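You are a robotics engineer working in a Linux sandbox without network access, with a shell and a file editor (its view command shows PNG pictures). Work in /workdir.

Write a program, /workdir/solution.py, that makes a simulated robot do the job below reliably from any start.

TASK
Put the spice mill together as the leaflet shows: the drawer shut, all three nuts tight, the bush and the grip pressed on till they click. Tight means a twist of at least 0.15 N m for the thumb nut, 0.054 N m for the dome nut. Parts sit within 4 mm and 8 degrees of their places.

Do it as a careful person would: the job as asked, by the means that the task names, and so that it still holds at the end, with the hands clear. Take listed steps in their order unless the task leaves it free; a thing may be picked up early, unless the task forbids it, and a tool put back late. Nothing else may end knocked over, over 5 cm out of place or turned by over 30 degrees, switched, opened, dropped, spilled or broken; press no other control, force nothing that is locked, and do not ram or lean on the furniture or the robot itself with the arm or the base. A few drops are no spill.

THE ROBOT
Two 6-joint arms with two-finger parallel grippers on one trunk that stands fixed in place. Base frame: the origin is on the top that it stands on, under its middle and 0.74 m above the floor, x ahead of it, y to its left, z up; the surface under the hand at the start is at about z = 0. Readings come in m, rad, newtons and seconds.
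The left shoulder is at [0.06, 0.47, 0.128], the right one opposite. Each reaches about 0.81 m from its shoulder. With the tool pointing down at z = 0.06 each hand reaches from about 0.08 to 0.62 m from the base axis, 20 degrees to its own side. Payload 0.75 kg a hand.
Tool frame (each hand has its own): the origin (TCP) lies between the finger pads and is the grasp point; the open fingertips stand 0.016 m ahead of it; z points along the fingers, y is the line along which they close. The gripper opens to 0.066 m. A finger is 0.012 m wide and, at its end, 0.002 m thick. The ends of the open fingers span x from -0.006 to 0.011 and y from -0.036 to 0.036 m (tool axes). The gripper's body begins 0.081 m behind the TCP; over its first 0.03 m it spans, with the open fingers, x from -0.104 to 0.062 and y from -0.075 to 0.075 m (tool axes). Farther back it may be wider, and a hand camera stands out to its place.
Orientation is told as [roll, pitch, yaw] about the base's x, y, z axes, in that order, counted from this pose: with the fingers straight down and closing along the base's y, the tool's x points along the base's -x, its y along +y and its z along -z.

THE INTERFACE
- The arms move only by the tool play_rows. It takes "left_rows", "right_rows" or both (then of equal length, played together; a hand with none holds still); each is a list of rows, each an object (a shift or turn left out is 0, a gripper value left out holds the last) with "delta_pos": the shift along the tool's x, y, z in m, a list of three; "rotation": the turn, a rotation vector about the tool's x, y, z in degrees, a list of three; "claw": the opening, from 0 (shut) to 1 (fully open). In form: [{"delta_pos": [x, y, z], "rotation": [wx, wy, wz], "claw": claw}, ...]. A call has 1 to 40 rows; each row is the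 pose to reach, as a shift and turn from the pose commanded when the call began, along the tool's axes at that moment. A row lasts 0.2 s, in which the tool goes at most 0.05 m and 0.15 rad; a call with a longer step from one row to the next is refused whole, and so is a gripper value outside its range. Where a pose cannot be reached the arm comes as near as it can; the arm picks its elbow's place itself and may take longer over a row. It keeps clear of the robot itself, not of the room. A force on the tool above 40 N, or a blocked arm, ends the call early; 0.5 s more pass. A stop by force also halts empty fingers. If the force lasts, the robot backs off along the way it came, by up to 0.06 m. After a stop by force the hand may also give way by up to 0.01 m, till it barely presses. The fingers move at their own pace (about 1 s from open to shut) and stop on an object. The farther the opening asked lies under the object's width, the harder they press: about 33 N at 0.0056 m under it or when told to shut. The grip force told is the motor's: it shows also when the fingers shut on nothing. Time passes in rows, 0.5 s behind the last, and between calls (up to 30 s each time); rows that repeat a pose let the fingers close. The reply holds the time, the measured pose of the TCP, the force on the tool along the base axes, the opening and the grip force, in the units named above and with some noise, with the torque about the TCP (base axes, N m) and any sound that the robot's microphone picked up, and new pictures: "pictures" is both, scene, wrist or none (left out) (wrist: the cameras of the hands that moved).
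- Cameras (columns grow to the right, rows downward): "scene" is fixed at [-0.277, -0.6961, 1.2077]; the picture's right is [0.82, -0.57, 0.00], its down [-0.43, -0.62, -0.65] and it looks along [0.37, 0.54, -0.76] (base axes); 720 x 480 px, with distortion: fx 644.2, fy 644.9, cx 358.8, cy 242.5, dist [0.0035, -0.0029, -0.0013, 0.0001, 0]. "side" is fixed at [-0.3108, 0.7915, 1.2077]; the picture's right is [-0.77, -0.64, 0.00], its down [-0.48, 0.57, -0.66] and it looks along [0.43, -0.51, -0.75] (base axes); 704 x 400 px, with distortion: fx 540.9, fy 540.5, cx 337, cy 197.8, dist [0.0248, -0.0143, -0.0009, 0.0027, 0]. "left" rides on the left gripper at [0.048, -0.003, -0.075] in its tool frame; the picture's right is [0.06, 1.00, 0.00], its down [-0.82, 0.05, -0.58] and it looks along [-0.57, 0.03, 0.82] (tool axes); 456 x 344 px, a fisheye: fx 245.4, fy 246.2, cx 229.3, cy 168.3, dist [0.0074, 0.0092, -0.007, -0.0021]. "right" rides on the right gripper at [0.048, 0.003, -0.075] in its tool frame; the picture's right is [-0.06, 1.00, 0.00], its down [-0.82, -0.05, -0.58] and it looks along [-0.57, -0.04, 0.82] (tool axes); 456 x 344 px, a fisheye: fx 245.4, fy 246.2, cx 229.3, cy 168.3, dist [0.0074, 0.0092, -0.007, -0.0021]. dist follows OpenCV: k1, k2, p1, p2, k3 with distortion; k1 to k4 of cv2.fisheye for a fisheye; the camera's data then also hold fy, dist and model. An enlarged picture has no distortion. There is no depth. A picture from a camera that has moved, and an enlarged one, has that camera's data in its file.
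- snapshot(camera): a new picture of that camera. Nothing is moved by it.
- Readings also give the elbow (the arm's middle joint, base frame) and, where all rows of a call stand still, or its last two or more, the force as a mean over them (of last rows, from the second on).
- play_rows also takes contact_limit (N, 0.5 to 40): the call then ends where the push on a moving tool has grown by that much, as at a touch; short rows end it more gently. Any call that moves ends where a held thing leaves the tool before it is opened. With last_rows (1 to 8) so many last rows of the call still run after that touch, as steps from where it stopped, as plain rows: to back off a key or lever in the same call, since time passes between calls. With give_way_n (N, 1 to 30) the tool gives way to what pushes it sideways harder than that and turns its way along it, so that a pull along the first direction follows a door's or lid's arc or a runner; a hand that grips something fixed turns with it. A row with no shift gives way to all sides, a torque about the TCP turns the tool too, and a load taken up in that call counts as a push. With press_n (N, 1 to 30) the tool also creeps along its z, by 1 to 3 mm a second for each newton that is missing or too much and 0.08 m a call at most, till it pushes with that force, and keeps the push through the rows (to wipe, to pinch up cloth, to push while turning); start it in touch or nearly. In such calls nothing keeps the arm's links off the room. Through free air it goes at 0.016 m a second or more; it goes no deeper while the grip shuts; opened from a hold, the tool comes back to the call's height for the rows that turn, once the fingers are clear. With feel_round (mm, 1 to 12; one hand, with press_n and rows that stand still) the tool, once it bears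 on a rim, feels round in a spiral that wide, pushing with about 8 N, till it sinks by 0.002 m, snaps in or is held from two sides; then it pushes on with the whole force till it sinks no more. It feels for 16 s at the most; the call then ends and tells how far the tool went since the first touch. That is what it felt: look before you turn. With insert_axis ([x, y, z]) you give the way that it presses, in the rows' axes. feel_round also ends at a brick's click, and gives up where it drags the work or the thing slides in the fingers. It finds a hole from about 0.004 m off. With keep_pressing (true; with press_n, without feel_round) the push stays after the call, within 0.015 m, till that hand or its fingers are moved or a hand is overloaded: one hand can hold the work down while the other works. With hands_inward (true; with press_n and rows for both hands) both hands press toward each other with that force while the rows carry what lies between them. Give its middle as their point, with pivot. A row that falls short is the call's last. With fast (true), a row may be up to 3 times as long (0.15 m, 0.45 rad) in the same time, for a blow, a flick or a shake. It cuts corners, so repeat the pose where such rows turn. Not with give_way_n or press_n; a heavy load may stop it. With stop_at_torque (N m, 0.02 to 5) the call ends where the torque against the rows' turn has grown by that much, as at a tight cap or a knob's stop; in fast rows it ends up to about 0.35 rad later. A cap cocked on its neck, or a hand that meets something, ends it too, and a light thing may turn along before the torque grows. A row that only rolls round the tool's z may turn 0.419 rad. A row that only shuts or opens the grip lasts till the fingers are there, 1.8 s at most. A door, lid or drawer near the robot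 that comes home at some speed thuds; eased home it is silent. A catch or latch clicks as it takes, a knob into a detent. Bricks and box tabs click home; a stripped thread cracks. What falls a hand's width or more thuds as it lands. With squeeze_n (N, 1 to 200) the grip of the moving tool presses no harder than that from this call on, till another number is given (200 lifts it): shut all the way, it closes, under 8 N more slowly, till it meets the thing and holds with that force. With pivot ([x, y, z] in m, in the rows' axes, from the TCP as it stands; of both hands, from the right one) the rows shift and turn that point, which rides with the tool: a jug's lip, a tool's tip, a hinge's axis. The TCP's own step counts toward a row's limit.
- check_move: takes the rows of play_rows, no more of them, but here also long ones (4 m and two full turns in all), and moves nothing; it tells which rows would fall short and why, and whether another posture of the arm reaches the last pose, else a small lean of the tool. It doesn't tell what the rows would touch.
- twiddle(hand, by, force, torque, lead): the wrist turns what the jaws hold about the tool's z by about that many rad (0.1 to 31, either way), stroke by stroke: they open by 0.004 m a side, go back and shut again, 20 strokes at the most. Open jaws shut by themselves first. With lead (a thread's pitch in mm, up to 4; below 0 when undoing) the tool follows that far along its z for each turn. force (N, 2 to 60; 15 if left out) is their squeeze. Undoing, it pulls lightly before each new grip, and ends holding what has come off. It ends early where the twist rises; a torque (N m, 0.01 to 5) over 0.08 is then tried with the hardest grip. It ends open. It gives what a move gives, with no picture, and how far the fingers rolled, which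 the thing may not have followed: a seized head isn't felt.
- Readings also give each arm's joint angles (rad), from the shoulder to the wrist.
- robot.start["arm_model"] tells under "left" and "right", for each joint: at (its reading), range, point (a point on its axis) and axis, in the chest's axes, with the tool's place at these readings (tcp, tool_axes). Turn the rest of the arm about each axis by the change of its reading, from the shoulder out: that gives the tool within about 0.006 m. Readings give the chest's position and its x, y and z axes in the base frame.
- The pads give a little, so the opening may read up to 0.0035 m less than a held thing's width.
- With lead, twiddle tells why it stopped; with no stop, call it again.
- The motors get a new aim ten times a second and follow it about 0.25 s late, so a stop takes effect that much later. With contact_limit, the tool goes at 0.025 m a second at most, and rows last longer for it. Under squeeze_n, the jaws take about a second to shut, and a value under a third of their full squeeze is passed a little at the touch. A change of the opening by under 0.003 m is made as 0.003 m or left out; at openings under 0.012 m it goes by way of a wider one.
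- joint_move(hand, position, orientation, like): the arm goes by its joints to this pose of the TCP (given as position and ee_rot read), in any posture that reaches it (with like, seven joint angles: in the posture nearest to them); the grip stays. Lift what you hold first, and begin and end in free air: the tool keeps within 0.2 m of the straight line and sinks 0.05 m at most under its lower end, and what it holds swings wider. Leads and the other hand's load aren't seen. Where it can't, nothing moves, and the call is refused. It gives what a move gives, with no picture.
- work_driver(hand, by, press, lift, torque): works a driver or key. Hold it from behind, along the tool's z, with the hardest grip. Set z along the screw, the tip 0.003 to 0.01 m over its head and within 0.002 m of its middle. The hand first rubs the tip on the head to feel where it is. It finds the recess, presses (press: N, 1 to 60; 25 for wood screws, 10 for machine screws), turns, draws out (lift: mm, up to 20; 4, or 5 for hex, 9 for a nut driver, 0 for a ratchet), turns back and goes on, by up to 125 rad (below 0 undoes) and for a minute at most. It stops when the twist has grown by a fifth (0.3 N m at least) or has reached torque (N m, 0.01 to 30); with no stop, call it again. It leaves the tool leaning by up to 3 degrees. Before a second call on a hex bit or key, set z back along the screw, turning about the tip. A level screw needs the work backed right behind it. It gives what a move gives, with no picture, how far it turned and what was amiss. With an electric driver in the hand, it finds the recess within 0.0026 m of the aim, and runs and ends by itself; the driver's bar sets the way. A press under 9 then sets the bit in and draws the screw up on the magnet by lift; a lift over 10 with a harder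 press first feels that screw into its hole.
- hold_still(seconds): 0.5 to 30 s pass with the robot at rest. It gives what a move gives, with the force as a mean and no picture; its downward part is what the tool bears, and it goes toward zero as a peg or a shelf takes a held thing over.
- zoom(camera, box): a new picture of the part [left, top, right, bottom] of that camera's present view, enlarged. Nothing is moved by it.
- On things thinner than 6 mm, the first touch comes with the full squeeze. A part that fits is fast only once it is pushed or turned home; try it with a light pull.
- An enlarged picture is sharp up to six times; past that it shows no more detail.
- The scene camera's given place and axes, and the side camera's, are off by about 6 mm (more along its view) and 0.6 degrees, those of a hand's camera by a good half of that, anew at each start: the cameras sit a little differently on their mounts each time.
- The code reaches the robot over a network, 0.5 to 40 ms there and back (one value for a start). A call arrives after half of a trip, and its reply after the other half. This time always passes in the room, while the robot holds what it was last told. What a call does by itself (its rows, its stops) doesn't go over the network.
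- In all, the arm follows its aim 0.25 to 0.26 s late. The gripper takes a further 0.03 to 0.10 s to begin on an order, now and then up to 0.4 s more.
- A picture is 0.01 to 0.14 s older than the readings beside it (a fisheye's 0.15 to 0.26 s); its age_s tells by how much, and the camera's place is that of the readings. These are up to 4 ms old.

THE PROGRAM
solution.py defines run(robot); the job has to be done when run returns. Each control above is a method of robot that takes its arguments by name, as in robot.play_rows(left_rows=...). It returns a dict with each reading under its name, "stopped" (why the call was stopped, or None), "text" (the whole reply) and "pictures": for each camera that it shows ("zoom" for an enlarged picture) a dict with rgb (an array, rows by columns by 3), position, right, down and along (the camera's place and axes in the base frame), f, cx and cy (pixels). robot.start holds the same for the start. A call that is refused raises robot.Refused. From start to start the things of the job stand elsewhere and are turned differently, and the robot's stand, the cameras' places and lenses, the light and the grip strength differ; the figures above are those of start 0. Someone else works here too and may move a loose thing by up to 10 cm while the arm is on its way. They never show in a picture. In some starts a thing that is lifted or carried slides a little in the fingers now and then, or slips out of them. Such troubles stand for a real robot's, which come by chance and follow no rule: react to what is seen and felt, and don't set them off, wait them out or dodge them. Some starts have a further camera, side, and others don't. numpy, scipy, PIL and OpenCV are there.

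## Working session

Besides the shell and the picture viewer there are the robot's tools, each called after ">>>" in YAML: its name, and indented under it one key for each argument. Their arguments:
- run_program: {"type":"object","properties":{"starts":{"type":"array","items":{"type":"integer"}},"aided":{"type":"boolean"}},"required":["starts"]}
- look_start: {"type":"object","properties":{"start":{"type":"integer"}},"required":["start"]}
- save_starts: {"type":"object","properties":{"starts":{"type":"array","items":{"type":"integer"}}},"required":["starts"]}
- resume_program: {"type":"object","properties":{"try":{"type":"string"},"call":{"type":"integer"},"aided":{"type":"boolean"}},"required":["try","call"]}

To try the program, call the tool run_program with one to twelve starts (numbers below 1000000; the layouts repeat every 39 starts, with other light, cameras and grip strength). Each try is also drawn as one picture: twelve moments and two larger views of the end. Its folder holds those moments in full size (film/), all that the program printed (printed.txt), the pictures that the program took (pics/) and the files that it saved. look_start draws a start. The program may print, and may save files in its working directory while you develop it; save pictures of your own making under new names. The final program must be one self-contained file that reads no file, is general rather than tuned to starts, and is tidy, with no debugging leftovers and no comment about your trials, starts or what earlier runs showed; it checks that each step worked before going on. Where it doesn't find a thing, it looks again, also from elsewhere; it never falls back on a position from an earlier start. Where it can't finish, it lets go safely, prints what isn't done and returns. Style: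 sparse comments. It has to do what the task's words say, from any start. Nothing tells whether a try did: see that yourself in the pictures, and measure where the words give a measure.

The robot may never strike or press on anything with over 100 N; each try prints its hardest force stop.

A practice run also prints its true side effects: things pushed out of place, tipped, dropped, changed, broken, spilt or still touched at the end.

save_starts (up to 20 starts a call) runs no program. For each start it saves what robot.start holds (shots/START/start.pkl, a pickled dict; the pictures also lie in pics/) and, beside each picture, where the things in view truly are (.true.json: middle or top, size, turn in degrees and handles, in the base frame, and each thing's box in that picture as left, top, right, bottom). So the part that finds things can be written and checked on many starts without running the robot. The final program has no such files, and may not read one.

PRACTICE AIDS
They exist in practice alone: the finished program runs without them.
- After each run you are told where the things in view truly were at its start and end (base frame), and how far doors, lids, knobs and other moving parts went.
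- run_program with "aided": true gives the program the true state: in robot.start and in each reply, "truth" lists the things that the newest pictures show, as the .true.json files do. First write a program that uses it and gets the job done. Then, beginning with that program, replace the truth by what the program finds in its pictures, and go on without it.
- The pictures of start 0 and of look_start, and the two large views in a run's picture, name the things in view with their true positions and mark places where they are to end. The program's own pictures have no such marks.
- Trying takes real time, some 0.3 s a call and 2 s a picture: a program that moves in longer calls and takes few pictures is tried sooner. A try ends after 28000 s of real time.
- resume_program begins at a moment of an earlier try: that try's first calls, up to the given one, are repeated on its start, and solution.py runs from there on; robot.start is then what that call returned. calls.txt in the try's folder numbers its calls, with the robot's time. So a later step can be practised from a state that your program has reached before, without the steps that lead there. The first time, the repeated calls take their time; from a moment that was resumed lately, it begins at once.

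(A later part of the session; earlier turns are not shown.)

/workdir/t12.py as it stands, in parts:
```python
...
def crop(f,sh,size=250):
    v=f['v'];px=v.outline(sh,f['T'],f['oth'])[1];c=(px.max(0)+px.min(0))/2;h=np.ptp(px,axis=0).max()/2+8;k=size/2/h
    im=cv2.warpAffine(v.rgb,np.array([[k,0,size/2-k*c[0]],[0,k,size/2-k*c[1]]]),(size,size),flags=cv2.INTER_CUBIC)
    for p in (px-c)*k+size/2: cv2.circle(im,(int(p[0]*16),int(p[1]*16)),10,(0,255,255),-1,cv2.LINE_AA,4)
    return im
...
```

>>> run_program:
  starts: [390,391,394,397,398,399,400,401,403,404,409,410]
  aided: false

```text
start 390: the program ran to its end; ended at 1289 s after 827 calls; force stops 0; side effects: none; picture: runs/052_start390/film.png
truly, at the start (base frame, m): mill drawer middle [0.104, 0.1, 0.021], turned -91.0 degrees; grinding spindle middle [0.306, 0.481, 0.01], turned 40.0 degrees; grinding ring middle [0.201, -0.002, 0.01], turned -79.0 degrees; brass hopper middle [0.101, 0.286, 0.018], turned -2.0 degrees; mill bridge middle [0.378, 0.332, 0.006], turned 153.0 degrees; spacer middle [0.274, -0.114, 0.006], turned -139.0 degrees; notched collar middle [0.211, -0.126, 0.005], turned 119.0 degrees; mill crank middle [0.392, -0.149, 0.012], turned 67.0 degrees; thumb nut middle [0.44, -0.027, 0.007], turned 46.0 degrees; thumb nut middle [0.44, -0.36, 0.007], turned -18.0 degrees; nylon bush middle [0.197, -0.062, 0.009], turned 127.0 degrees; dome nut middle [0.237, -0.208, 0.01], turned -45.0 degrees; crank grip middle [0.329, -0.413, 0.013], turned -1.0 degrees; spindle block middle [0.445, 0.2, 0.011], turned -90.0 degrees; split peas jar middle [0.715, 0.65, 0.09], turned -85.0 degrees
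truly, at the end (base frame, m): mill drawer middle [0.313, 0.001, 0.033], turned -90.0 degrees; grinding spindle middle [0.334, 0.0, 0.125], turned 178.0 degrees; grinding ring middle [0.335, 0.001, 0.097], turned 175.0 degrees; brass hopper middle [0.335, 0.001, 0.112], turned -166.0 degrees; mill bridge middle [0.334, 0.0, 0.137], turned 90.0 degrees; spacer middle [0.334, 0.0, 0.156], turned -179.0 degrees; notched collar middle [0.334, 0.0, 0.167], turned 134.0 degrees; mill crank middle [0.334, -0.039, 0.181], turned -90.0 degrees; thumb nut middle [0.335, 0.062, 0.147], turned -63.0 degrees; thumb nut middle [0.335, -0.062, 0.147], turned 158.0 degrees; nylon bush middle [0.334, 0.0, 0.143], turned 145.0 degrees; dome nut middle [0.334, 0.0, 0.193], turned -145.0 degrees; crank grip middle [0.334, -0.081, 0.194], turned -14.0 degrees; spindle block middle [0.445, 0.2, 0.011], turned -90.0 degrees
The spice mill is together.

start 391: the program ran to its end; ended at 1290 s after 886 calls; force stops 0; side effects: none; picture: runs/052_start391/film.png
truly, at the start (base frame, m): mill drawer middle [0.164, 0.17, 0.021], turned 59.0 degrees; grinding spindle middle [0.483, 0.256, 0.01], turned -124.0 degrees; grinding ring middle [0.28, 0.16, 0.01], turned 4.0 degrees; brass hopper middle [0.411, 0.43, 0.018], turned -4.0 degrees; mill bridge middle [0.218, 0.447, 0.006], turned -67.0 degrees; spacer middle [0.197, 0.049, 0.006], turned 111.0 degrees; notched collar middle [0.213, -0.113, 0.005], turned -81.0 degrees; mill crank middle [0.178, -0.358, 0.012], turned 166.0 degrees; thumb nut middle [0.416, -0.485, 0.007], turned 123.0 degrees; thumb nut middle [0.438, -0.178, 0.007], turned 23.0 degrees; nylon bush middle [0.373, -0.155, 0.009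], turned -15.0 degrees; dome nut middle [0.354, -0.411, 0.01], turned -38.0 degrees; crank grip middle [0.487, -0.309, 0.013], turned 8.0 degrees; spindle block middle [0.445, 0.2, 0.011], turned -90.0 degrees; leaflet middle [0.658, -0.013, 0.133], turned -88.0 degrees
truly, at the end (base frame, m): mill drawer middle [0.313, -0.001, 0.033], turned -90.0 degrees; grinding spindle middle [0.335, -0.001, 0.125], turned 1.0 degrees; grinding ring middle [0.334, 0.001, 0.097], turned 96.0 degrees; brass hopper middle [0.334, 0.002, 0.112], turned 116.0 degrees; mill bridge middle [0.335, -0.001, 0.137], turned 90.0 degrees; spacer middle [0.335, -0.001, 0.157], turned 96.0 degrees; notched collar middle [0.335, -0.001, 0.167], turned -72.0 degrees; mill crank middle [0.336, -0.04, 0.181], turned -90.0 degrees; thumb nut middle [0.335, -0.062, 0.147], turned -52.0 degrees; thumb nut middle [0.335, 0.062, 0.147], turned 121.0 degrees; nylon bush middle [0.335, -0.001, 0.143], turned -26.0 degrees; dome nut middle [0.336, -0.002, 0.193], turned -61.0 degrees; crank grip middle [0.337, -0.082, 0.193], turned -54.0 degrees; spindle block middle [0.445, 0.2, 0.011], turned -90.0 degrees
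The spice mill is together.

start 394: the program ran to its end; ended at 1393 s after 958 calls; force stops 0; side effects: none; picture: runs/052_start394/film.png
truly, at the start (base frame, m): mill drawer middle [0.179, 0.233, 0.021], turned 82.0 degrees; grinding spindle middle [0.412, 0.114, 0.01], turned -132.0 degrees; grinding ring middle [0.295, 0.272, 0.01], turned -142.0 degrees; brass hopper middle [0.284, 0.384, 0.018], turned 165.0 degrees; mill bridge middle [0.412, 0.398, 0.006], turned 63.0 degrees; spacer middle [0.205, -0.326, 0.006], turned 108.0 degrees; notched collar middle [0.355, -0.151, 0.005], turned -121.0 degrees; mill crank middle [0.158, -0.109, 0.012], turned 59.0 degrees; thumb nut middle [0.252, 0.116, 0.007], turned -159.0 degrees; thumb nut middle [0.418, -0.359, 0.007], turned 155.0 degrees; nylon bush middle [0.213, -0.023, 0.009], turned 63.0 degrees; dome nut middle [0.355, -0.268, 0.01], turned 26.0 degrees; crank grip middle [0.414, -0.215, 0.013], turned 79.0 degrees; spindle block middle [0.445, 0.2, 0.011], turned -90.0 degrees; leaflet middle [0.665, 0.01, 0.133], turned -100.0 degrees
truly, at the end (base frame, m): mill drawer middle [0.313, -0.001, 0.033], turned -90.0 degrees; grinding spindle middle [0.335, 0.0, 0.125], turned -180.0 degrees; grinding ring middle [0.335, 0.001, 0.097], turned 97.0 degrees; brass hopper middle [0.335, 0.002, 0.112], turned -60.0 degrees; mill bridge middle [0.335, 0.0, 0.137], turned -90.0 degrees; spacer middle [0.335, 0.0, 0.157], turned 24.0 degrees; notched collar middle [0.335, 0.0, 0.167], turned 128.0 degrees; mill crank middle [0.335, -0.04, 0.181], turned -89.0 degrees; thumb nut middle [0.335, 0.062, 0.147], turned 19.0 degrees; thumb nut middle [0.335, -0.062, 0.147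], turned -25.0 degrees; nylon bush middle [0.335, 0.0, 0.143], turned 47.0 degrees; dome nut middle [0.335, 0.0, 0.193], turned -40.0 degrees; crank grip middle [0.335, -0.081, 0.194], turned -10.0 degrees; spindle block middle [0.445, 0.2, 0.011], turned -90.0 degrees
The spice mill is together.

start 397: the program ran to its end; ended at 1411 s after 937 calls; force stops 0; side effects: none; picture: runs/052_start397/film.png
truly, at the start (base frame, m): mill drawer middle [0.276, 0.06, 0.021], turned 91.0 degrees; grinding spindle middle [0.425, 0.046, 0.01], turned 78.0 degrees; grinding ring middle [0.158, 0.02, 0.01], turned -21.0 degrees; brass hopper middle [0.133, 0.235, 0.018], turned 27.0 degrees; mill bridge middle [0.325, 0.415, 0.006], turned 15.0 degrees; spacer middle [0.328, -0.393, 0.006], turned 37.0 degrees; notched collar middle [0.221, -0.197, 0.005], turned -158.0 degrees; mill crank middle [0.461, -0.102, 0.012], turned 122.0 degrees; thumb nut middle [0.206, -0.056, 0.007], turned -7.0 degrees; thumb nut middle [0.14, -0.091, 0.007], turned -21.0 degrees; nylon bush middle [0.253, -0.285, 0.009], turned -97.0 degrees; dome nut middle [0.325, -0.293, 0.01], turned 128.0 degrees; crank grip middle [0.068, -0.287, 0.013], turned 24.0 degrees; spindle block middle [0.445, 0.1, 0.011], turned -90.0 degrees; leaflet middle [0.657, -0.21, 0.133], turned -79.0 degrees
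truly, at the end (base frame, m): mill drawer middle [0.313, -0.099, 0.033], turned -90.0 degrees; grinding spindle middle [0.336, -0.101, 0.125], turned -90.0 degrees; grinding ring middle [0.335, -0.099, 0.097], turned 81.0 degrees; brass hopper middle [0.335, -0.1, 0.112], turned -135.0 degrees; mill bridge middle [0.335, -0.101, 0.137], turned -90.0 degrees; spacer middle [0.335, -0.101, 0.157], turned 96.0 degrees; notched collar middle [0.335, -0.102, 0.167], turned 124.0 degrees; mill crank middle [0.336, -0.141, 0.181], turned -90.0 degrees; thumb nut middle [0.335, -0.162, 0.147], turned -180.0 degrees; thumb nut middle [0.335, -0.038, 0.147], turned 167.0 degrees; nylon bush middle [0.335, -0.101, 0.143], turned -84.0 degrees; dome nut middle [0.336, -0.102, 0.193], turned -141.0 degrees; crank grip middle [0.335, -0.183, 0.193], turned 97.0 degrees
The spice mill is together.

start 398: the program ran to its end; ended at 1582 s after 1032 calls; force stops 0; side effects: none; picture: runs/052_start398/film.png
truly, at the start (base frame, m): mill drawer middle [0.291, 0.334, 0.021], turned 147.0 degrees; grinding spindle middle [0.444, 0.03, 0.01], turned 40.0 degrees; grinding ring middle [0.206, -0.013, 0.01], turned 139.0 degrees; brass hopper middle [0.189, 0.198, 0.018], turned 159.0 degrees; mill bridge middle [0.201, 0.569, 0.006], turned -50.0 degrees; spacer middle [0.338, 0.237, 0.006], turned -3.0 degrees; notched collar middle [0.31, -0.126, 0.005], turned 78.0 degrees; mill crank middle [0.219, -0.219, 0.012], turned -82.0 degrees; thumb nut middle [0.454, 0.132, 0.007], turned 30.0 degrees; thumb nut middle [0.391, -0.08, 0.007], turned -123.0 degrees; nylon bush middle [0.457, 0.201, 0.009], turned 97.0 degrees; dome nut middle [0.51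, -0.056, 0.01], turned 3.0 degrees; crank grip middle [0.385, -0.169, 0.013], turned -107.0 degrees; spindle block middle [0.445, 0.3, 0.011], turned -90.0 degrees; leaflet middle [0.679, 0.143, 0.133], turned -95.0 degrees
truly, at the end (base frame, m): mill drawer middle [0.313, 0.099, 0.033], turned -90.0 degrees; grinding spindle middle [0.335, 0.099, 0.125], turned 92.0 degrees; grinding ring middle [0.335, 0.099, 0.097], turned -112.0 degrees; brass hopper middle [0.335, 0.098, 0.112], turned 6.0 degrees; mill bridge middle [0.335, 0.099, 0.137], turned 90.0 degrees; spacer middle [0.335, 0.099, 0.156], turned -9.0 degrees; notched collar middle [0.335, 0.098, 0.167], turned 56.0 degrees; mill crank middle [0.336, 0.059, 0.181], turned -89.0 degrees; thumb nut middle [0.335, 0.162, 0.147], turned 94.0 degrees; thumb nut middle [0.335, 0.038, 0.147], turned -42.0 degrees; nylon bush middle [0.335, 0.099, 0.143], turned 94.0 degrees; dome nut middle [0.335, 0.098, 0.193], turned -100.0 degrees; crank grip middle [0.337, 0.017, 0.193], turned -166.0 degrees; spindle block middle [0.445, 0.3, 0.011], turned -90.0 degrees
The spice mill is together.

start 399: the program ran to its end; ended at 1476 s after 1030 calls; force stops 0; side effects: none; picture: runs/052_start399/film.png
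truly, at the start (base frame, m): mill drawer middle [0.134, 0.067, 0.021], turned 74.0 degrees; grinding spindle middle [0.267, 0.499, 0.01], turned 139.0 degrees; grinding ring middle [0.452, 0.07, 0.01], turned 159.0 degrees; brass hopper middle [0.287, 0.222, 0.018], turned 77.0 degrees; mill bridge middle [0.579, 0.247, 0.006], turned 20.0 degrees; spacer middle [0.441, -0.089, 0.006], turned 36.0 degrees; notched collar middle [0.244, -0.262, 0.005], turned 44.0 degrees; mill crank middle [0.394, -0.199, 0.012], turned -55.0 degrees; thumb nut middle [0.257, -0.386, 0.007], turned -56.0 degrees; thumb nut middle [0.245, -0.079, 0.007], turned 84.0 degrees; nylon bush middle [0.488, -0.219, 0.009], turned -174.0 degrees; dome nut middle [0.423, -0.405, 0.01], turned -152.0 degrees; crank grip middle [0.257, -0.178, 0.013], turned -139.0 degrees; spindle block middle [0.445, 0.2, 0.011], turned -90.0 degrees; leaflet middle [0.624, -0.101, 0.133], turned -89.0 degrees
truly, at the end (base frame, m): mill drawer middle [0.313, -0.001, 0.033], turned -90.0 degrees; grinding spindle middle [0.335, 0.0, 0.125], turned 180.0 degrees; grinding ring middle [0.335, 0.0, 0.097], turned 176.0 degrees; brass hopper middle [0.336, -0.001, 0.112], turned -118.0 degrees; mill bridge middle [0.335, 0.0, 0.137], turned -90.0 degrees; spacer middle [0.335, 0.0, 0.156], turned 28.0 degrees; notched collar middle [0.335, -0.001, 0.167], turned 150.0 degrees; mill crank middle [0.334, -0.04, 0.181], turned -90.0 degrees; thumb nut middle [0.335, -0.062, 0.147], turned 129.0 degrees; thumb nut middle [0.335, 0.062, 0.147], turned 123.0 degrees; nylon bush middle [0.335, 0.0, 0.143], turned -152.0 degrees; dome nut middle [0.335, -0.001, 0.193], turned -176.0 degrees; crank grip middle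 [0.334, -0.082, 0.193], turned -178.0 degrees; spindle block middle [0.445, 0.2, 0.011], turned -90.0 degrees
The spice mill is together.

start 400: the program ran to its end; ended at 1378 s after 900 calls; force stops 0; side effects: none; picture: runs/052_start400/film.png
truly, at the start (base frame, m): mill drawer middle [0.188, 0.028, 0.021], turned 81.0 degrees; grinding spindle middle [0.414, 0.07, 0.01], turned 177.0 degrees; grinding ring middle [0.196, 0.146, 0.01], turned -60.0 degrees; brass hopper middle [0.287, 0.445, 0.018], turned -89.0 degrees; mill bridge middle [0.309, 0.564, 0.006], turned -157.0 degrees; spacer middle [0.164, -0.295, 0.006], turned -3.0 degrees; notched collar middle [0.311, -0.322, 0.005], turned 26.0 degrees; mill crank middle [0.424, -0.106, 0.012], turned -44.0 degrees; thumb nut middle [0.347, -0.047, 0.007], turned 73.0 degrees; thumb nut middle [0.196, -0.105, 0.007], turned -71.0 degrees; nylon bush middle [0.464, 0.104, 0.009], turned 110.0 degrees; dome nut middle [0.353, -0.186, 0.01], turned 119.0 degrees; crank grip middle [0.414, -0.191, 0.013], turned -153.0 degrees; spindle block middle [0.445, 0.3, 0.011], turned -90.0 degrees; leaflet middle [0.659, 0.145, 0.133], turned -97.0 degrees
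truly, at the end (base frame, m): mill drawer middle [0.313, 0.099, 0.033], turned -90.0 degrees; grinding spindle middle [0.336, 0.1, 0.125], turned 91.0 degrees; grinding ring middle [0.336, 0.1, 0.097], turned -108.0 degrees; brass hopper middle [0.336, 0.099, 0.112], turned 42.0 degrees; mill bridge middle [0.336, 0.1, 0.137], turned 90.0 degrees; spacer middle [0.336, 0.101, 0.156], turned 75.0 degrees; notched collar middle [0.336, 0.1, 0.167], turned -10.0 degrees; mill crank middle [0.336, 0.061, 0.181], turned -90.0 degrees; thumb nut middle [0.335, 0.162, 0.147], turned -143.0 degrees; thumb nut middle [0.335, 0.038, 0.147], turned 61.0 degrees; nylon bush middle [0.336, 0.1, 0.143], turned 89.0 degrees; dome nut middle [0.336, 0.1, 0.193], turned 151.0 degrees; crank grip middle [0.336, 0.019, 0.193], turned -66.0 degrees; spindle block middle [0.445, 0.3, 0.011], turned -90.0 degrees
The spice mill is together.

start 401: the program ran to its end; ended at 1625 s after 1111 calls; force stops 0; side effects: none; picture: runs/052_start401/film.png
truly, at the start (base frame, m): mill drawer middle [0.104, 0.245, 0.021], turned -12.0 degrees; grinding spindle middle [0.483, 0.051, 0.01], turned -5.0 degrees; grinding ring middle [0.576, 0.248, 0.01], turned -54.0 degrees; brass hopper middle [0.24, 0.154, 0.018], turned 38.0 degrees; mill bridge middle [0.394, 0.411, 0.006], turned 1.0 degrees; spacer middle [0.463, -0.168, 0.006], turned -143.0 degrees; notched collar middle [0.468, -0.073, 0.005], turned -153.0 degrees; mill crank middle [0.188, -0.363, 0.012], turned -34.0 degrees; thumb nut middle [0.19, -0.111, 0.007], turned 16.0 degrees; thumb nut middle [0.381, -0.127, 0.007], turned -59.0 degrees; nylon bush middle [0.207, -0.055, 0.009],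 turned 132.0 degrees; dome nut middle [0.283, -0.219, 0.01], turned -7.0 degrees; crank grip middle [0.384, -0.251, 0.013], turned 137.0 degrees; spindle block middle [0.445, 0.2, 0.011], turned -90.0 degrees; leaflet middle [0.636, -0.062, 0.133], turned -91.0 degrees
truly, at the end (base frame, m): mill drawer middle [0.313, -0.001, 0.033], turned -90.0 degrees; grinding spindle middle [0.335, 0.001, 0.125], turned 4.0 degrees; grinding ring middle [0.335, 0.001, 0.097], turned -100.0 degrees; brass hopper middle [0.336, 0.002, 0.112], turned 42.0 degrees; mill bridge middle [0.335, 0.001, 0.137], turned -90.0 degrees; spacer middle [0.334, 0.001, 0.157], turned -127.0 degrees; notched collar middle [0.335, 0.001, 0.167], turned -160.0 degrees; mill crank middle [0.335, -0.038, 0.182], turned -90.0 degrees; thumb nut middle [0.335, -0.062, 0.147], turned -160.0 degrees; thumb nut middle [0.335, 0.062, 0.147], turned -72.0 degrees; nylon bush middle [0.335, 0.001, 0.143], turned 146.0 degrees; dome nut middle [0.335, 0.001, 0.193], turned 5.0 degrees; crank grip middle [0.335, -0.08, 0.194], turned -152.0 degrees; spindle block middle [0.445, 0.2, 0.011], turned -90.0 degrees
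The spice mill is together.

start 403: the program ran to its end; ended at 1422 s after 982 calls; force stops 0; side effects: none; picture: runs/052_start403/film.png
truly, at the start (base frame, m): mill drawer middle [0.169, 0.111, 0.021], turned 13.0 degrees; grinding spindle middle [0.243, 0.298, 0.01], turned -41.0 degrees; grinding ring middle [0.41, 0.445, 0.01], turned 21.0 degrees; brass hopper middle [0.43, 0.329, 0.018], turned -162.0 degrees; mill bridge middle [0.184, 0.365, 0.006], turned 173.0 degrees; spacer middle [0.505, -0.052, 0.006], turned -37.0 degrees; notched collar middle [0.341, -0.225, 0.005], turned -16.0 degrees; mill crank middle [0.271, -0.312, 0.012], turned -16.0 degrees; thumb nut middle [0.284, -0.16, 0.007], turned 63.0 degrees; thumb nut middle [0.347, -0.38, 0.007], turned 174.0 degrees; nylon bush middle [0.457, 0.022, 0.009], turned -5.0 degrees; dome nut middle [0.425, -0.255, 0.01], turned 102.0 degrees; crank grip middle [0.424, -0.401, 0.013], turned -94.0 degrees; spindle block middle [0.445, 0.2, 0.011], turned -90.0 degrees; leaflet middle [0.667, -0.056, 0.133], turned -80.0 degrees
truly, at the end (base frame, m): mill drawer middle [0.313, 0.001, 0.033], turned -90.0 degrees; grinding spindle middle [0.335, -0.001, 0.125], turned 179.0 degrees; grinding ring middle [0.335, -0.001, 0.097], turned -148.0 degrees; brass hopper middle [0.335, -0.002, 0.112], turned -14.0 degrees; mill bridge middle [0.335, -0.001, 0.137], turned -90.0 degrees; spacer middle [0.335, -0.001, 0.157], turned -42.0 degrees; notched collar middle [0.336, -0.001, 0.167], turned 80.0 degrees; mill crank middle [0.334, -0.041, 0.181], turned -91.0 degrees; thumb nut middle [0.335, 0.062, 0.147], turned 143.0 degrees; thumb nut middle [0.335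, -0.062, 0.147], turned 6.0 degrees; nylon bush middle [0.335, -0.001, 0.143], turned -35.0 degrees; dome nut middle [0.335, -0.002, 0.193], turned 35.0 degrees; crank grip middle [0.334, -0.083, 0.193], turned -17.0 degrees; spindle block middle [0.445, 0.2, 0.011], turned -90.0 degrees
The spice mill is together.

start 404: the program ran to its end; ended at 1441 s after 983 calls; force stops 0; side effects: none; picture: runs/052_start404/film.png
truly, at the start (base frame, m): mill drawer middle [0.166, 0.2, 0.021], turned -75.0 degrees; grinding spindle middle [0.31, 0.246, 0.01], turned 32.0 degrees; grinding ring middle [0.171, 0.319, 0.01], turned 88.0 degrees; brass hopper middle [0.361, 0.412, 0.018], turned 81.0 degrees; mill bridge middle [0.404, 0.55, 0.006], turned -29.0 degrees; spacer middle [0.248, -0.323, 0.006], turned 105.0 degrees; notched collar middle [0.241, -0.219, 0.005], turned -86.0 degrees; mill crank middle [0.398, -0.176, 0.012], turned -110.0 degrees; thumb nut middle [0.178, 0.073, 0.007], turned -164.0 degrees; thumb nut middle [0.296, -0.086, 0.007], turned -11.0 degrees; nylon bush middle [0.4, 0.081, 0.009], turned -155.0 degrees; dome nut middle [0.199, -0.296, 0.01], turned -27.0 degrees; crank grip middle [0.137, -0.28, 0.013], turned -10.0 degrees; leaflet middle [0.583, -0.046, 0.133], turned -84.0 degrees; spindle block middle [0.395, 0.25, 0.011], turned -90.0 degrees
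truly, at the end (base frame, m): mill drawer middle [0.263, 0.051, 0.033], turned -90.0 degrees; grinding spindle middle [0.286, 0.049, 0.125], turned -1.0 degrees; grinding ring middle [0.286, 0.049, 0.097], turned 164.0 degrees; brass hopper middle [0.286, 0.049, 0.112], turned -143.0 degrees; mill bridge middle [0.286, 0.049, 0.137], turned -90.0 degrees; spacer middle [0.286, 0.049, 0.157], turned 48.0 degrees; notched collar middle [0.286, 0.048, 0.167], turned -4.0 degrees; mill crank middle [0.285, 0.01, 0.181], turned -91.0 degrees; thumb nut middle [0.285, -0.012, 0.147], turned -20.0 degrees; thumb nut middle [0.285, 0.112, 0.147], turned -83.0 degrees; nylon bush middle [0.286, 0.049, 0.143], turned -131.0 degrees; dome nut middle [0.286, 0.048, 0.193], turned -61.0 degrees; crank grip middle [0.284, -0.032, 0.193], turned 164.0 degrees; spindle block middle [0.395, 0.25, 0.011], turned -90.0 degrees
The spice mill is together.

start 409: the program ran to its end; ended at 1449 s after 986 calls; force stops 0; side effects: none; picture: runs/052_start409/film.png
truly, at the start (base frame, m): mill drawer middle [0.117, 0.174, 0.021], turned 114.0 degrees; grinding spindle middle [0.244, 0.067, 0.01], turned 103.0 degrees; grinding ring middle [0.238, 0.244, 0.01], turned -83.0 degrees; brass hopper middle [0.371, 0.375, 0.018], turned -164.0 degrees; mill bridge middle [0.172, 0.377, 0.006], turned -92.0 degrees; spacer middle [0.111, 0.055, 0.006], turned -106.0 degrees; notched collar middle [0.139, -0.088, 0.005], turned -92.0 degrees; mill crank middle [0.449, 0.003, 0.012], turned 141.0 degrees; thumb nut middle [0.369, 0.07, 0.007], turned -151.0 degrees; thumb nut middle [0.323, -0.39, 0.007], turned -104.0 degrees; nylon bush middle [0.035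, -0.229, 0.009], turned 62.0 degrees; dome nut middle [0.394, -0.318, 0.01], turned 162.0 degrees; crank grip middle [0.391, -0.174, 0.013], turned 95.0 degrees; spindle block middle [0.395, 0.15, 0.011], turned -90.0 degrees; leaflet middle [0.627, 0.006, 0.133], turned -93.0 degrees
truly, at the end (base frame, m): mill drawer middle [0.263, -0.051, 0.033], turned -90.0 degrees; grinding spindle middle [0.285, -0.051, 0.125], turned -90.0 degrees; grinding ring middle [0.285, -0.05, 0.097], turned 177.0 degrees; brass hopper middle [0.285, -0.05, 0.112], turned -31.0 degrees; mill bridge middle [0.285, -0.051, 0.137], turned 90.0 degrees; spacer middle [0.285, -0.051, 0.157], turned -76.0 degrees; notched collar middle [0.285, -0.051, 0.167], turned 137.0 degrees; mill crank middle [0.285, -0.09, 0.181], turned -90.0 degrees; thumb nut middle [0.285, 0.012, 0.147], turned -118.0 degrees; thumb nut middle [0.285, -0.112, 0.147], turned 82.0 degrees; nylon bush middle [0.285, -0.051, 0.143], turned 32.0 degrees; dome nut middle [0.285, -0.051, 0.193], turned 173.0 degrees; crank grip middle [0.285, -0.132, 0.193], turned 125.0 degrees; spindle block middle [0.395, 0.15, 0.011], turned -90.0 degrees
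The spice mill is together.

start 410: the program ran to its end; ended at 1526 s after 1062 calls; force stops 0; side effects: none; picture: runs/052_start410/film.png
truly, at the start (base frame, m): mill drawer middle [0.305, 0.356, 0.021], turned 104.0 degrees; grinding spindle middle [0.288, 0.259, 0.01], turned 88.0 degrees; grinding ring middle [0.163, 0.271, 0.01], turned 172.0 degrees; brass hopper middle [0.26, 0.517, 0.018], turned 146.0 degrees; mill bridge middle [0.433, 0.57, 0.006], turned -108.0 degrees; spacer middle [0.157, 0.062, 0.006], turned 37.0 degrees; notched collar middle [0.189, 0.154, 0.005], turned 56.0 degrees; mill crank middle [0.269, -0.252, 0.012], turned -177.0 degrees; thumb nut middle [0.447, 0.088, 0.007], turned 4.0 degrees; thumb nut middle [0.207, -0.01, 0.007], turned 15.0 degrees; nylon bush middle [0.369, 0.042, 0.009], turned -172.0 degrees; dome nut middle [0.102, -0.15, 0.01], turned 107.0 degrees; crank grip middle [0.372, -0.167, 0.013], turned -13.0 degrees; spindle block middle [0.445, 0.35, 0.011], turned -90.0 degrees
truly, at the end (base frame, m): mill drawer middle [0.312, 0.15, 0.033], turned -90.0 degrees; grinding spindle middle [0.335, 0.151, 0.125], turned -180.0 degrees; grinding ring middle [0.335, 0.149, 0.097], turned 81.0 degrees; brass hopper middle [0.335, 0.148, 0.112], turned -105.0 degrees; mill bridge middle [0.334, 0.151, 0.137], turned 90.0 degrees; spacer middle [0.334, 0.151, 0.157], turned 60.0 degrees; notched collar middle [0.335, 0.151, 0.167], turned 58.0 degrees; mill crank middle [0.335, 0.112, 0.182], turned -90.0 degrees; thumb nut middle [0.335, 0.212, 0.147], turned -168.0 degrees; thumb nut middle [0.335, 0.088, 0.147], turned 90.0 degrees; nylon bush middle [0.334, 0.151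, 0.143], turned 96.0 degrees; dome nut middle [0.335, 0.151, 0.193], turned 73.0 degrees; crank grip middle [0.335, 0.07, 0.194], turned -145.0 degrees; spindle block middle [0.445, 0.35, 0.011], turned -90.0 degrees
The spice mill is together.
```

```bash
cd /workdir && md5sum solution.py old/solution_final_c.py runs/052_start390/solution.py && python3 - <<'EOF'
import glob,re
from PIL import Image,ImageDraw
o=Image.new('RGB',(4*390,3*330))
for i,d in enumerate(sorted(glob.glob('runs/052_*'))):
    im=Image.open(sorted(glob.glob(d+'/film/*.png'))[-1]).convert('RGB').crop((230,20,620,350)); ImageDraw.Draw(im).text((4,4),d[-3:],fill=(255,0,255))
    o.paste(im,(390*(i%4),330*(i//4)))
    calls=[l.split() for l in open(d+'/calls.txt')]
    snaps=[int(c[0]) for c in calls if c[-1]=='snapshot']
    groups=[[snaps[0]]]
    for n in snaps[1:]:
        groups[-1].append(n) if n-groups[-1][-1]<45 else groups.append([n])
    print(d[-3:],len(calls),'wide looks at calls',[(g[0],g[-1]) for g in groups])
o.save('v/x.png')
EOF
grep -n -i -E 'say\(|open\(|pickle|truth|trial|start [0-9]|debug|TODO|print\(' solution.py; grep -n -E '^\s*#|  # ' solution.py; sed -n 1,14p solution.py
```

```text
2f27b9743678dc4e6542d76d12b1c8c0  solution.py
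2f27b9743678dc4e6542d76d12b1c8c0  old/solution_final_c.py
2f27b9743678dc4e6542d76d12b1c8c0  runs/052_start390/solution.py
390 827 wide looks at calls [(5, 142)]
391 886 wide looks at calls [(5, 160), (287, 287)]
394 958 wide looks at calls [(5, 206), (698, 698)]
397 937 wide looks at calls [(5, 187), (710, 733)]
398 1032 wide looks at calls [(5, 177), (326, 326)]
399 1030 wide looks at calls [(5, 177), (321, 321)]
400 900 wide looks at calls [(5, 160)]
401 1111 wide looks at calls [(5, 195)]
403 982 wide looks at calls [(5, 162), (588, 588)]
404 983 wide looks at calls [(5, 192)]
409 986 wide looks at calls [(5, 177), (592, 592)]
410 1062 wide looks at calls [(5, 162), (549, 549), (772, 772)]
2418:            print('Stopped: %s. Not done: %s.' % (reason, ', '.join(Job.STEPS[done:]).replace('_', ' ')))
2424:    print('The spice mill is together.')
26:# ---------------------------------------------------------------- geometry
116:# ---------------------------------------------------------------- shapes
233:# ---------------------------------------------------------------- pictures
373:# ---------------------------------------------------------------- arms
690:# ---------------------------------------------------------------- clearance
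790:# The robot stops its hands short of its own body.
836:# ---------------------------------------------------------------- the parts
999:# ---------------------------------------------------------------- seeing
1214:# ---------------------------------------------------------------- finding things
1222:# Colours as brightness, redness and yellowness, in logarithms, against those of the table.
1566:# ---------------------------------------------------------------- handling
1963:# ---------------------------------------------------------------- the job
1966:# A nut's height (mm) over its seat, when it meets its thread's tip and once that has entered it.
"""Assembles the spice mill with two arms, guided by the hand cameras."""
import collections
import contextlib
import itertools
import math

import cv2
import numpy as np
from scipy.spatial import ConvexHull
from scipy.spatial.transform import Rotation

MM = 0.001
DEG = math.pi / 180
EX, EZ = np.eye(3)[[0, 2]]
```

View /workdir/v/x.png

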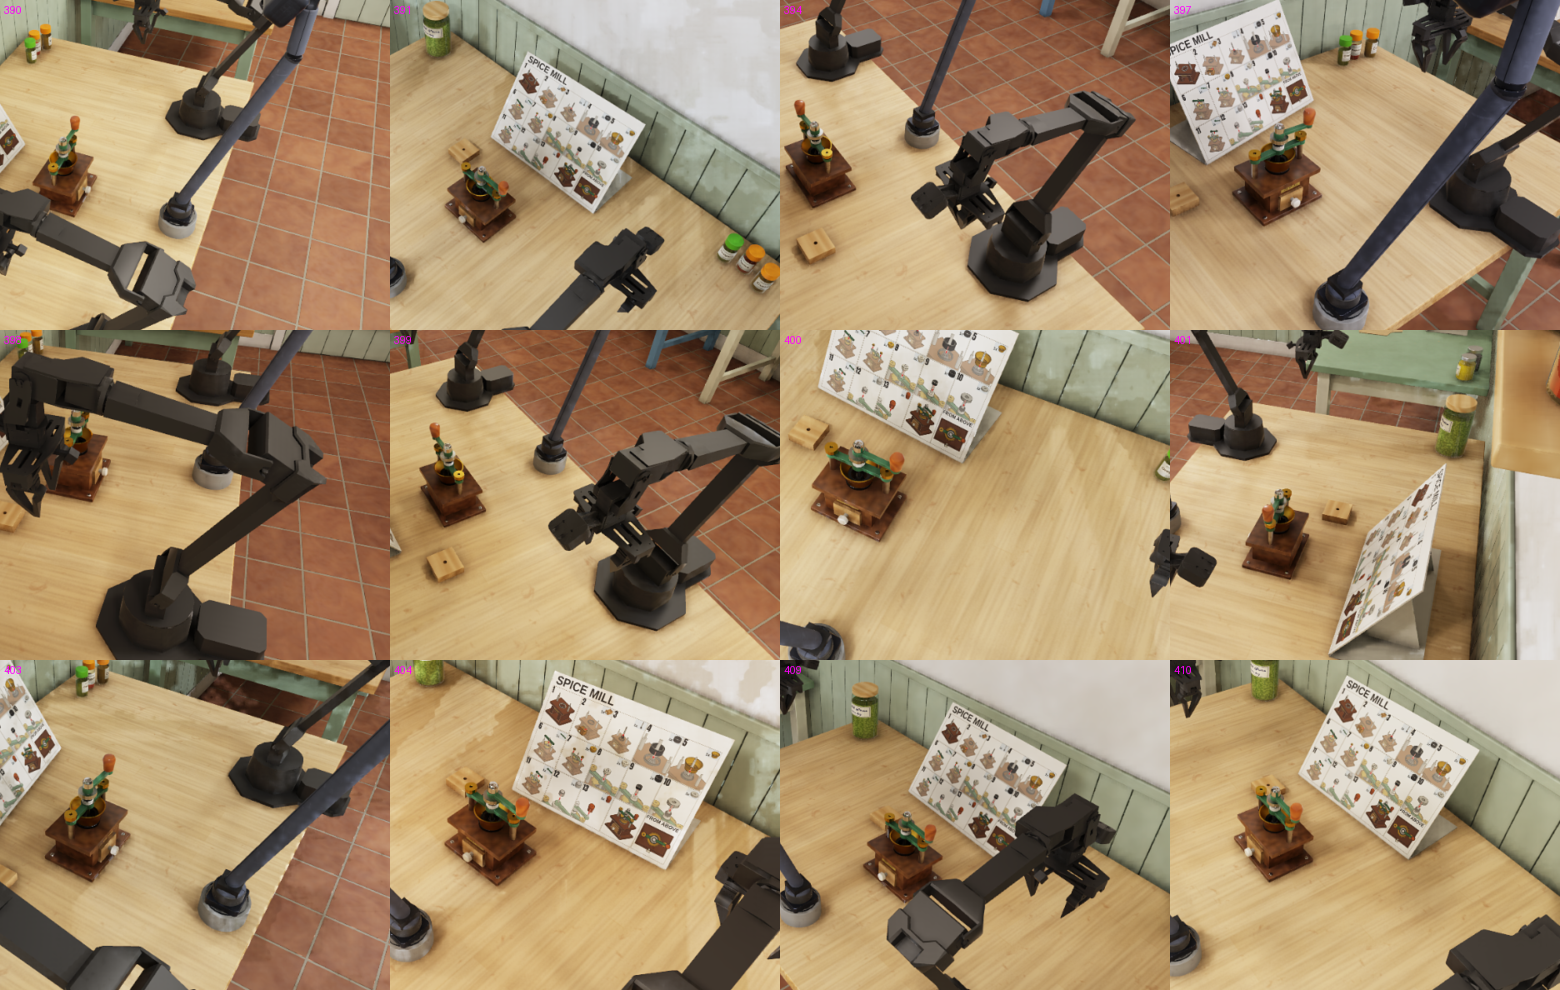

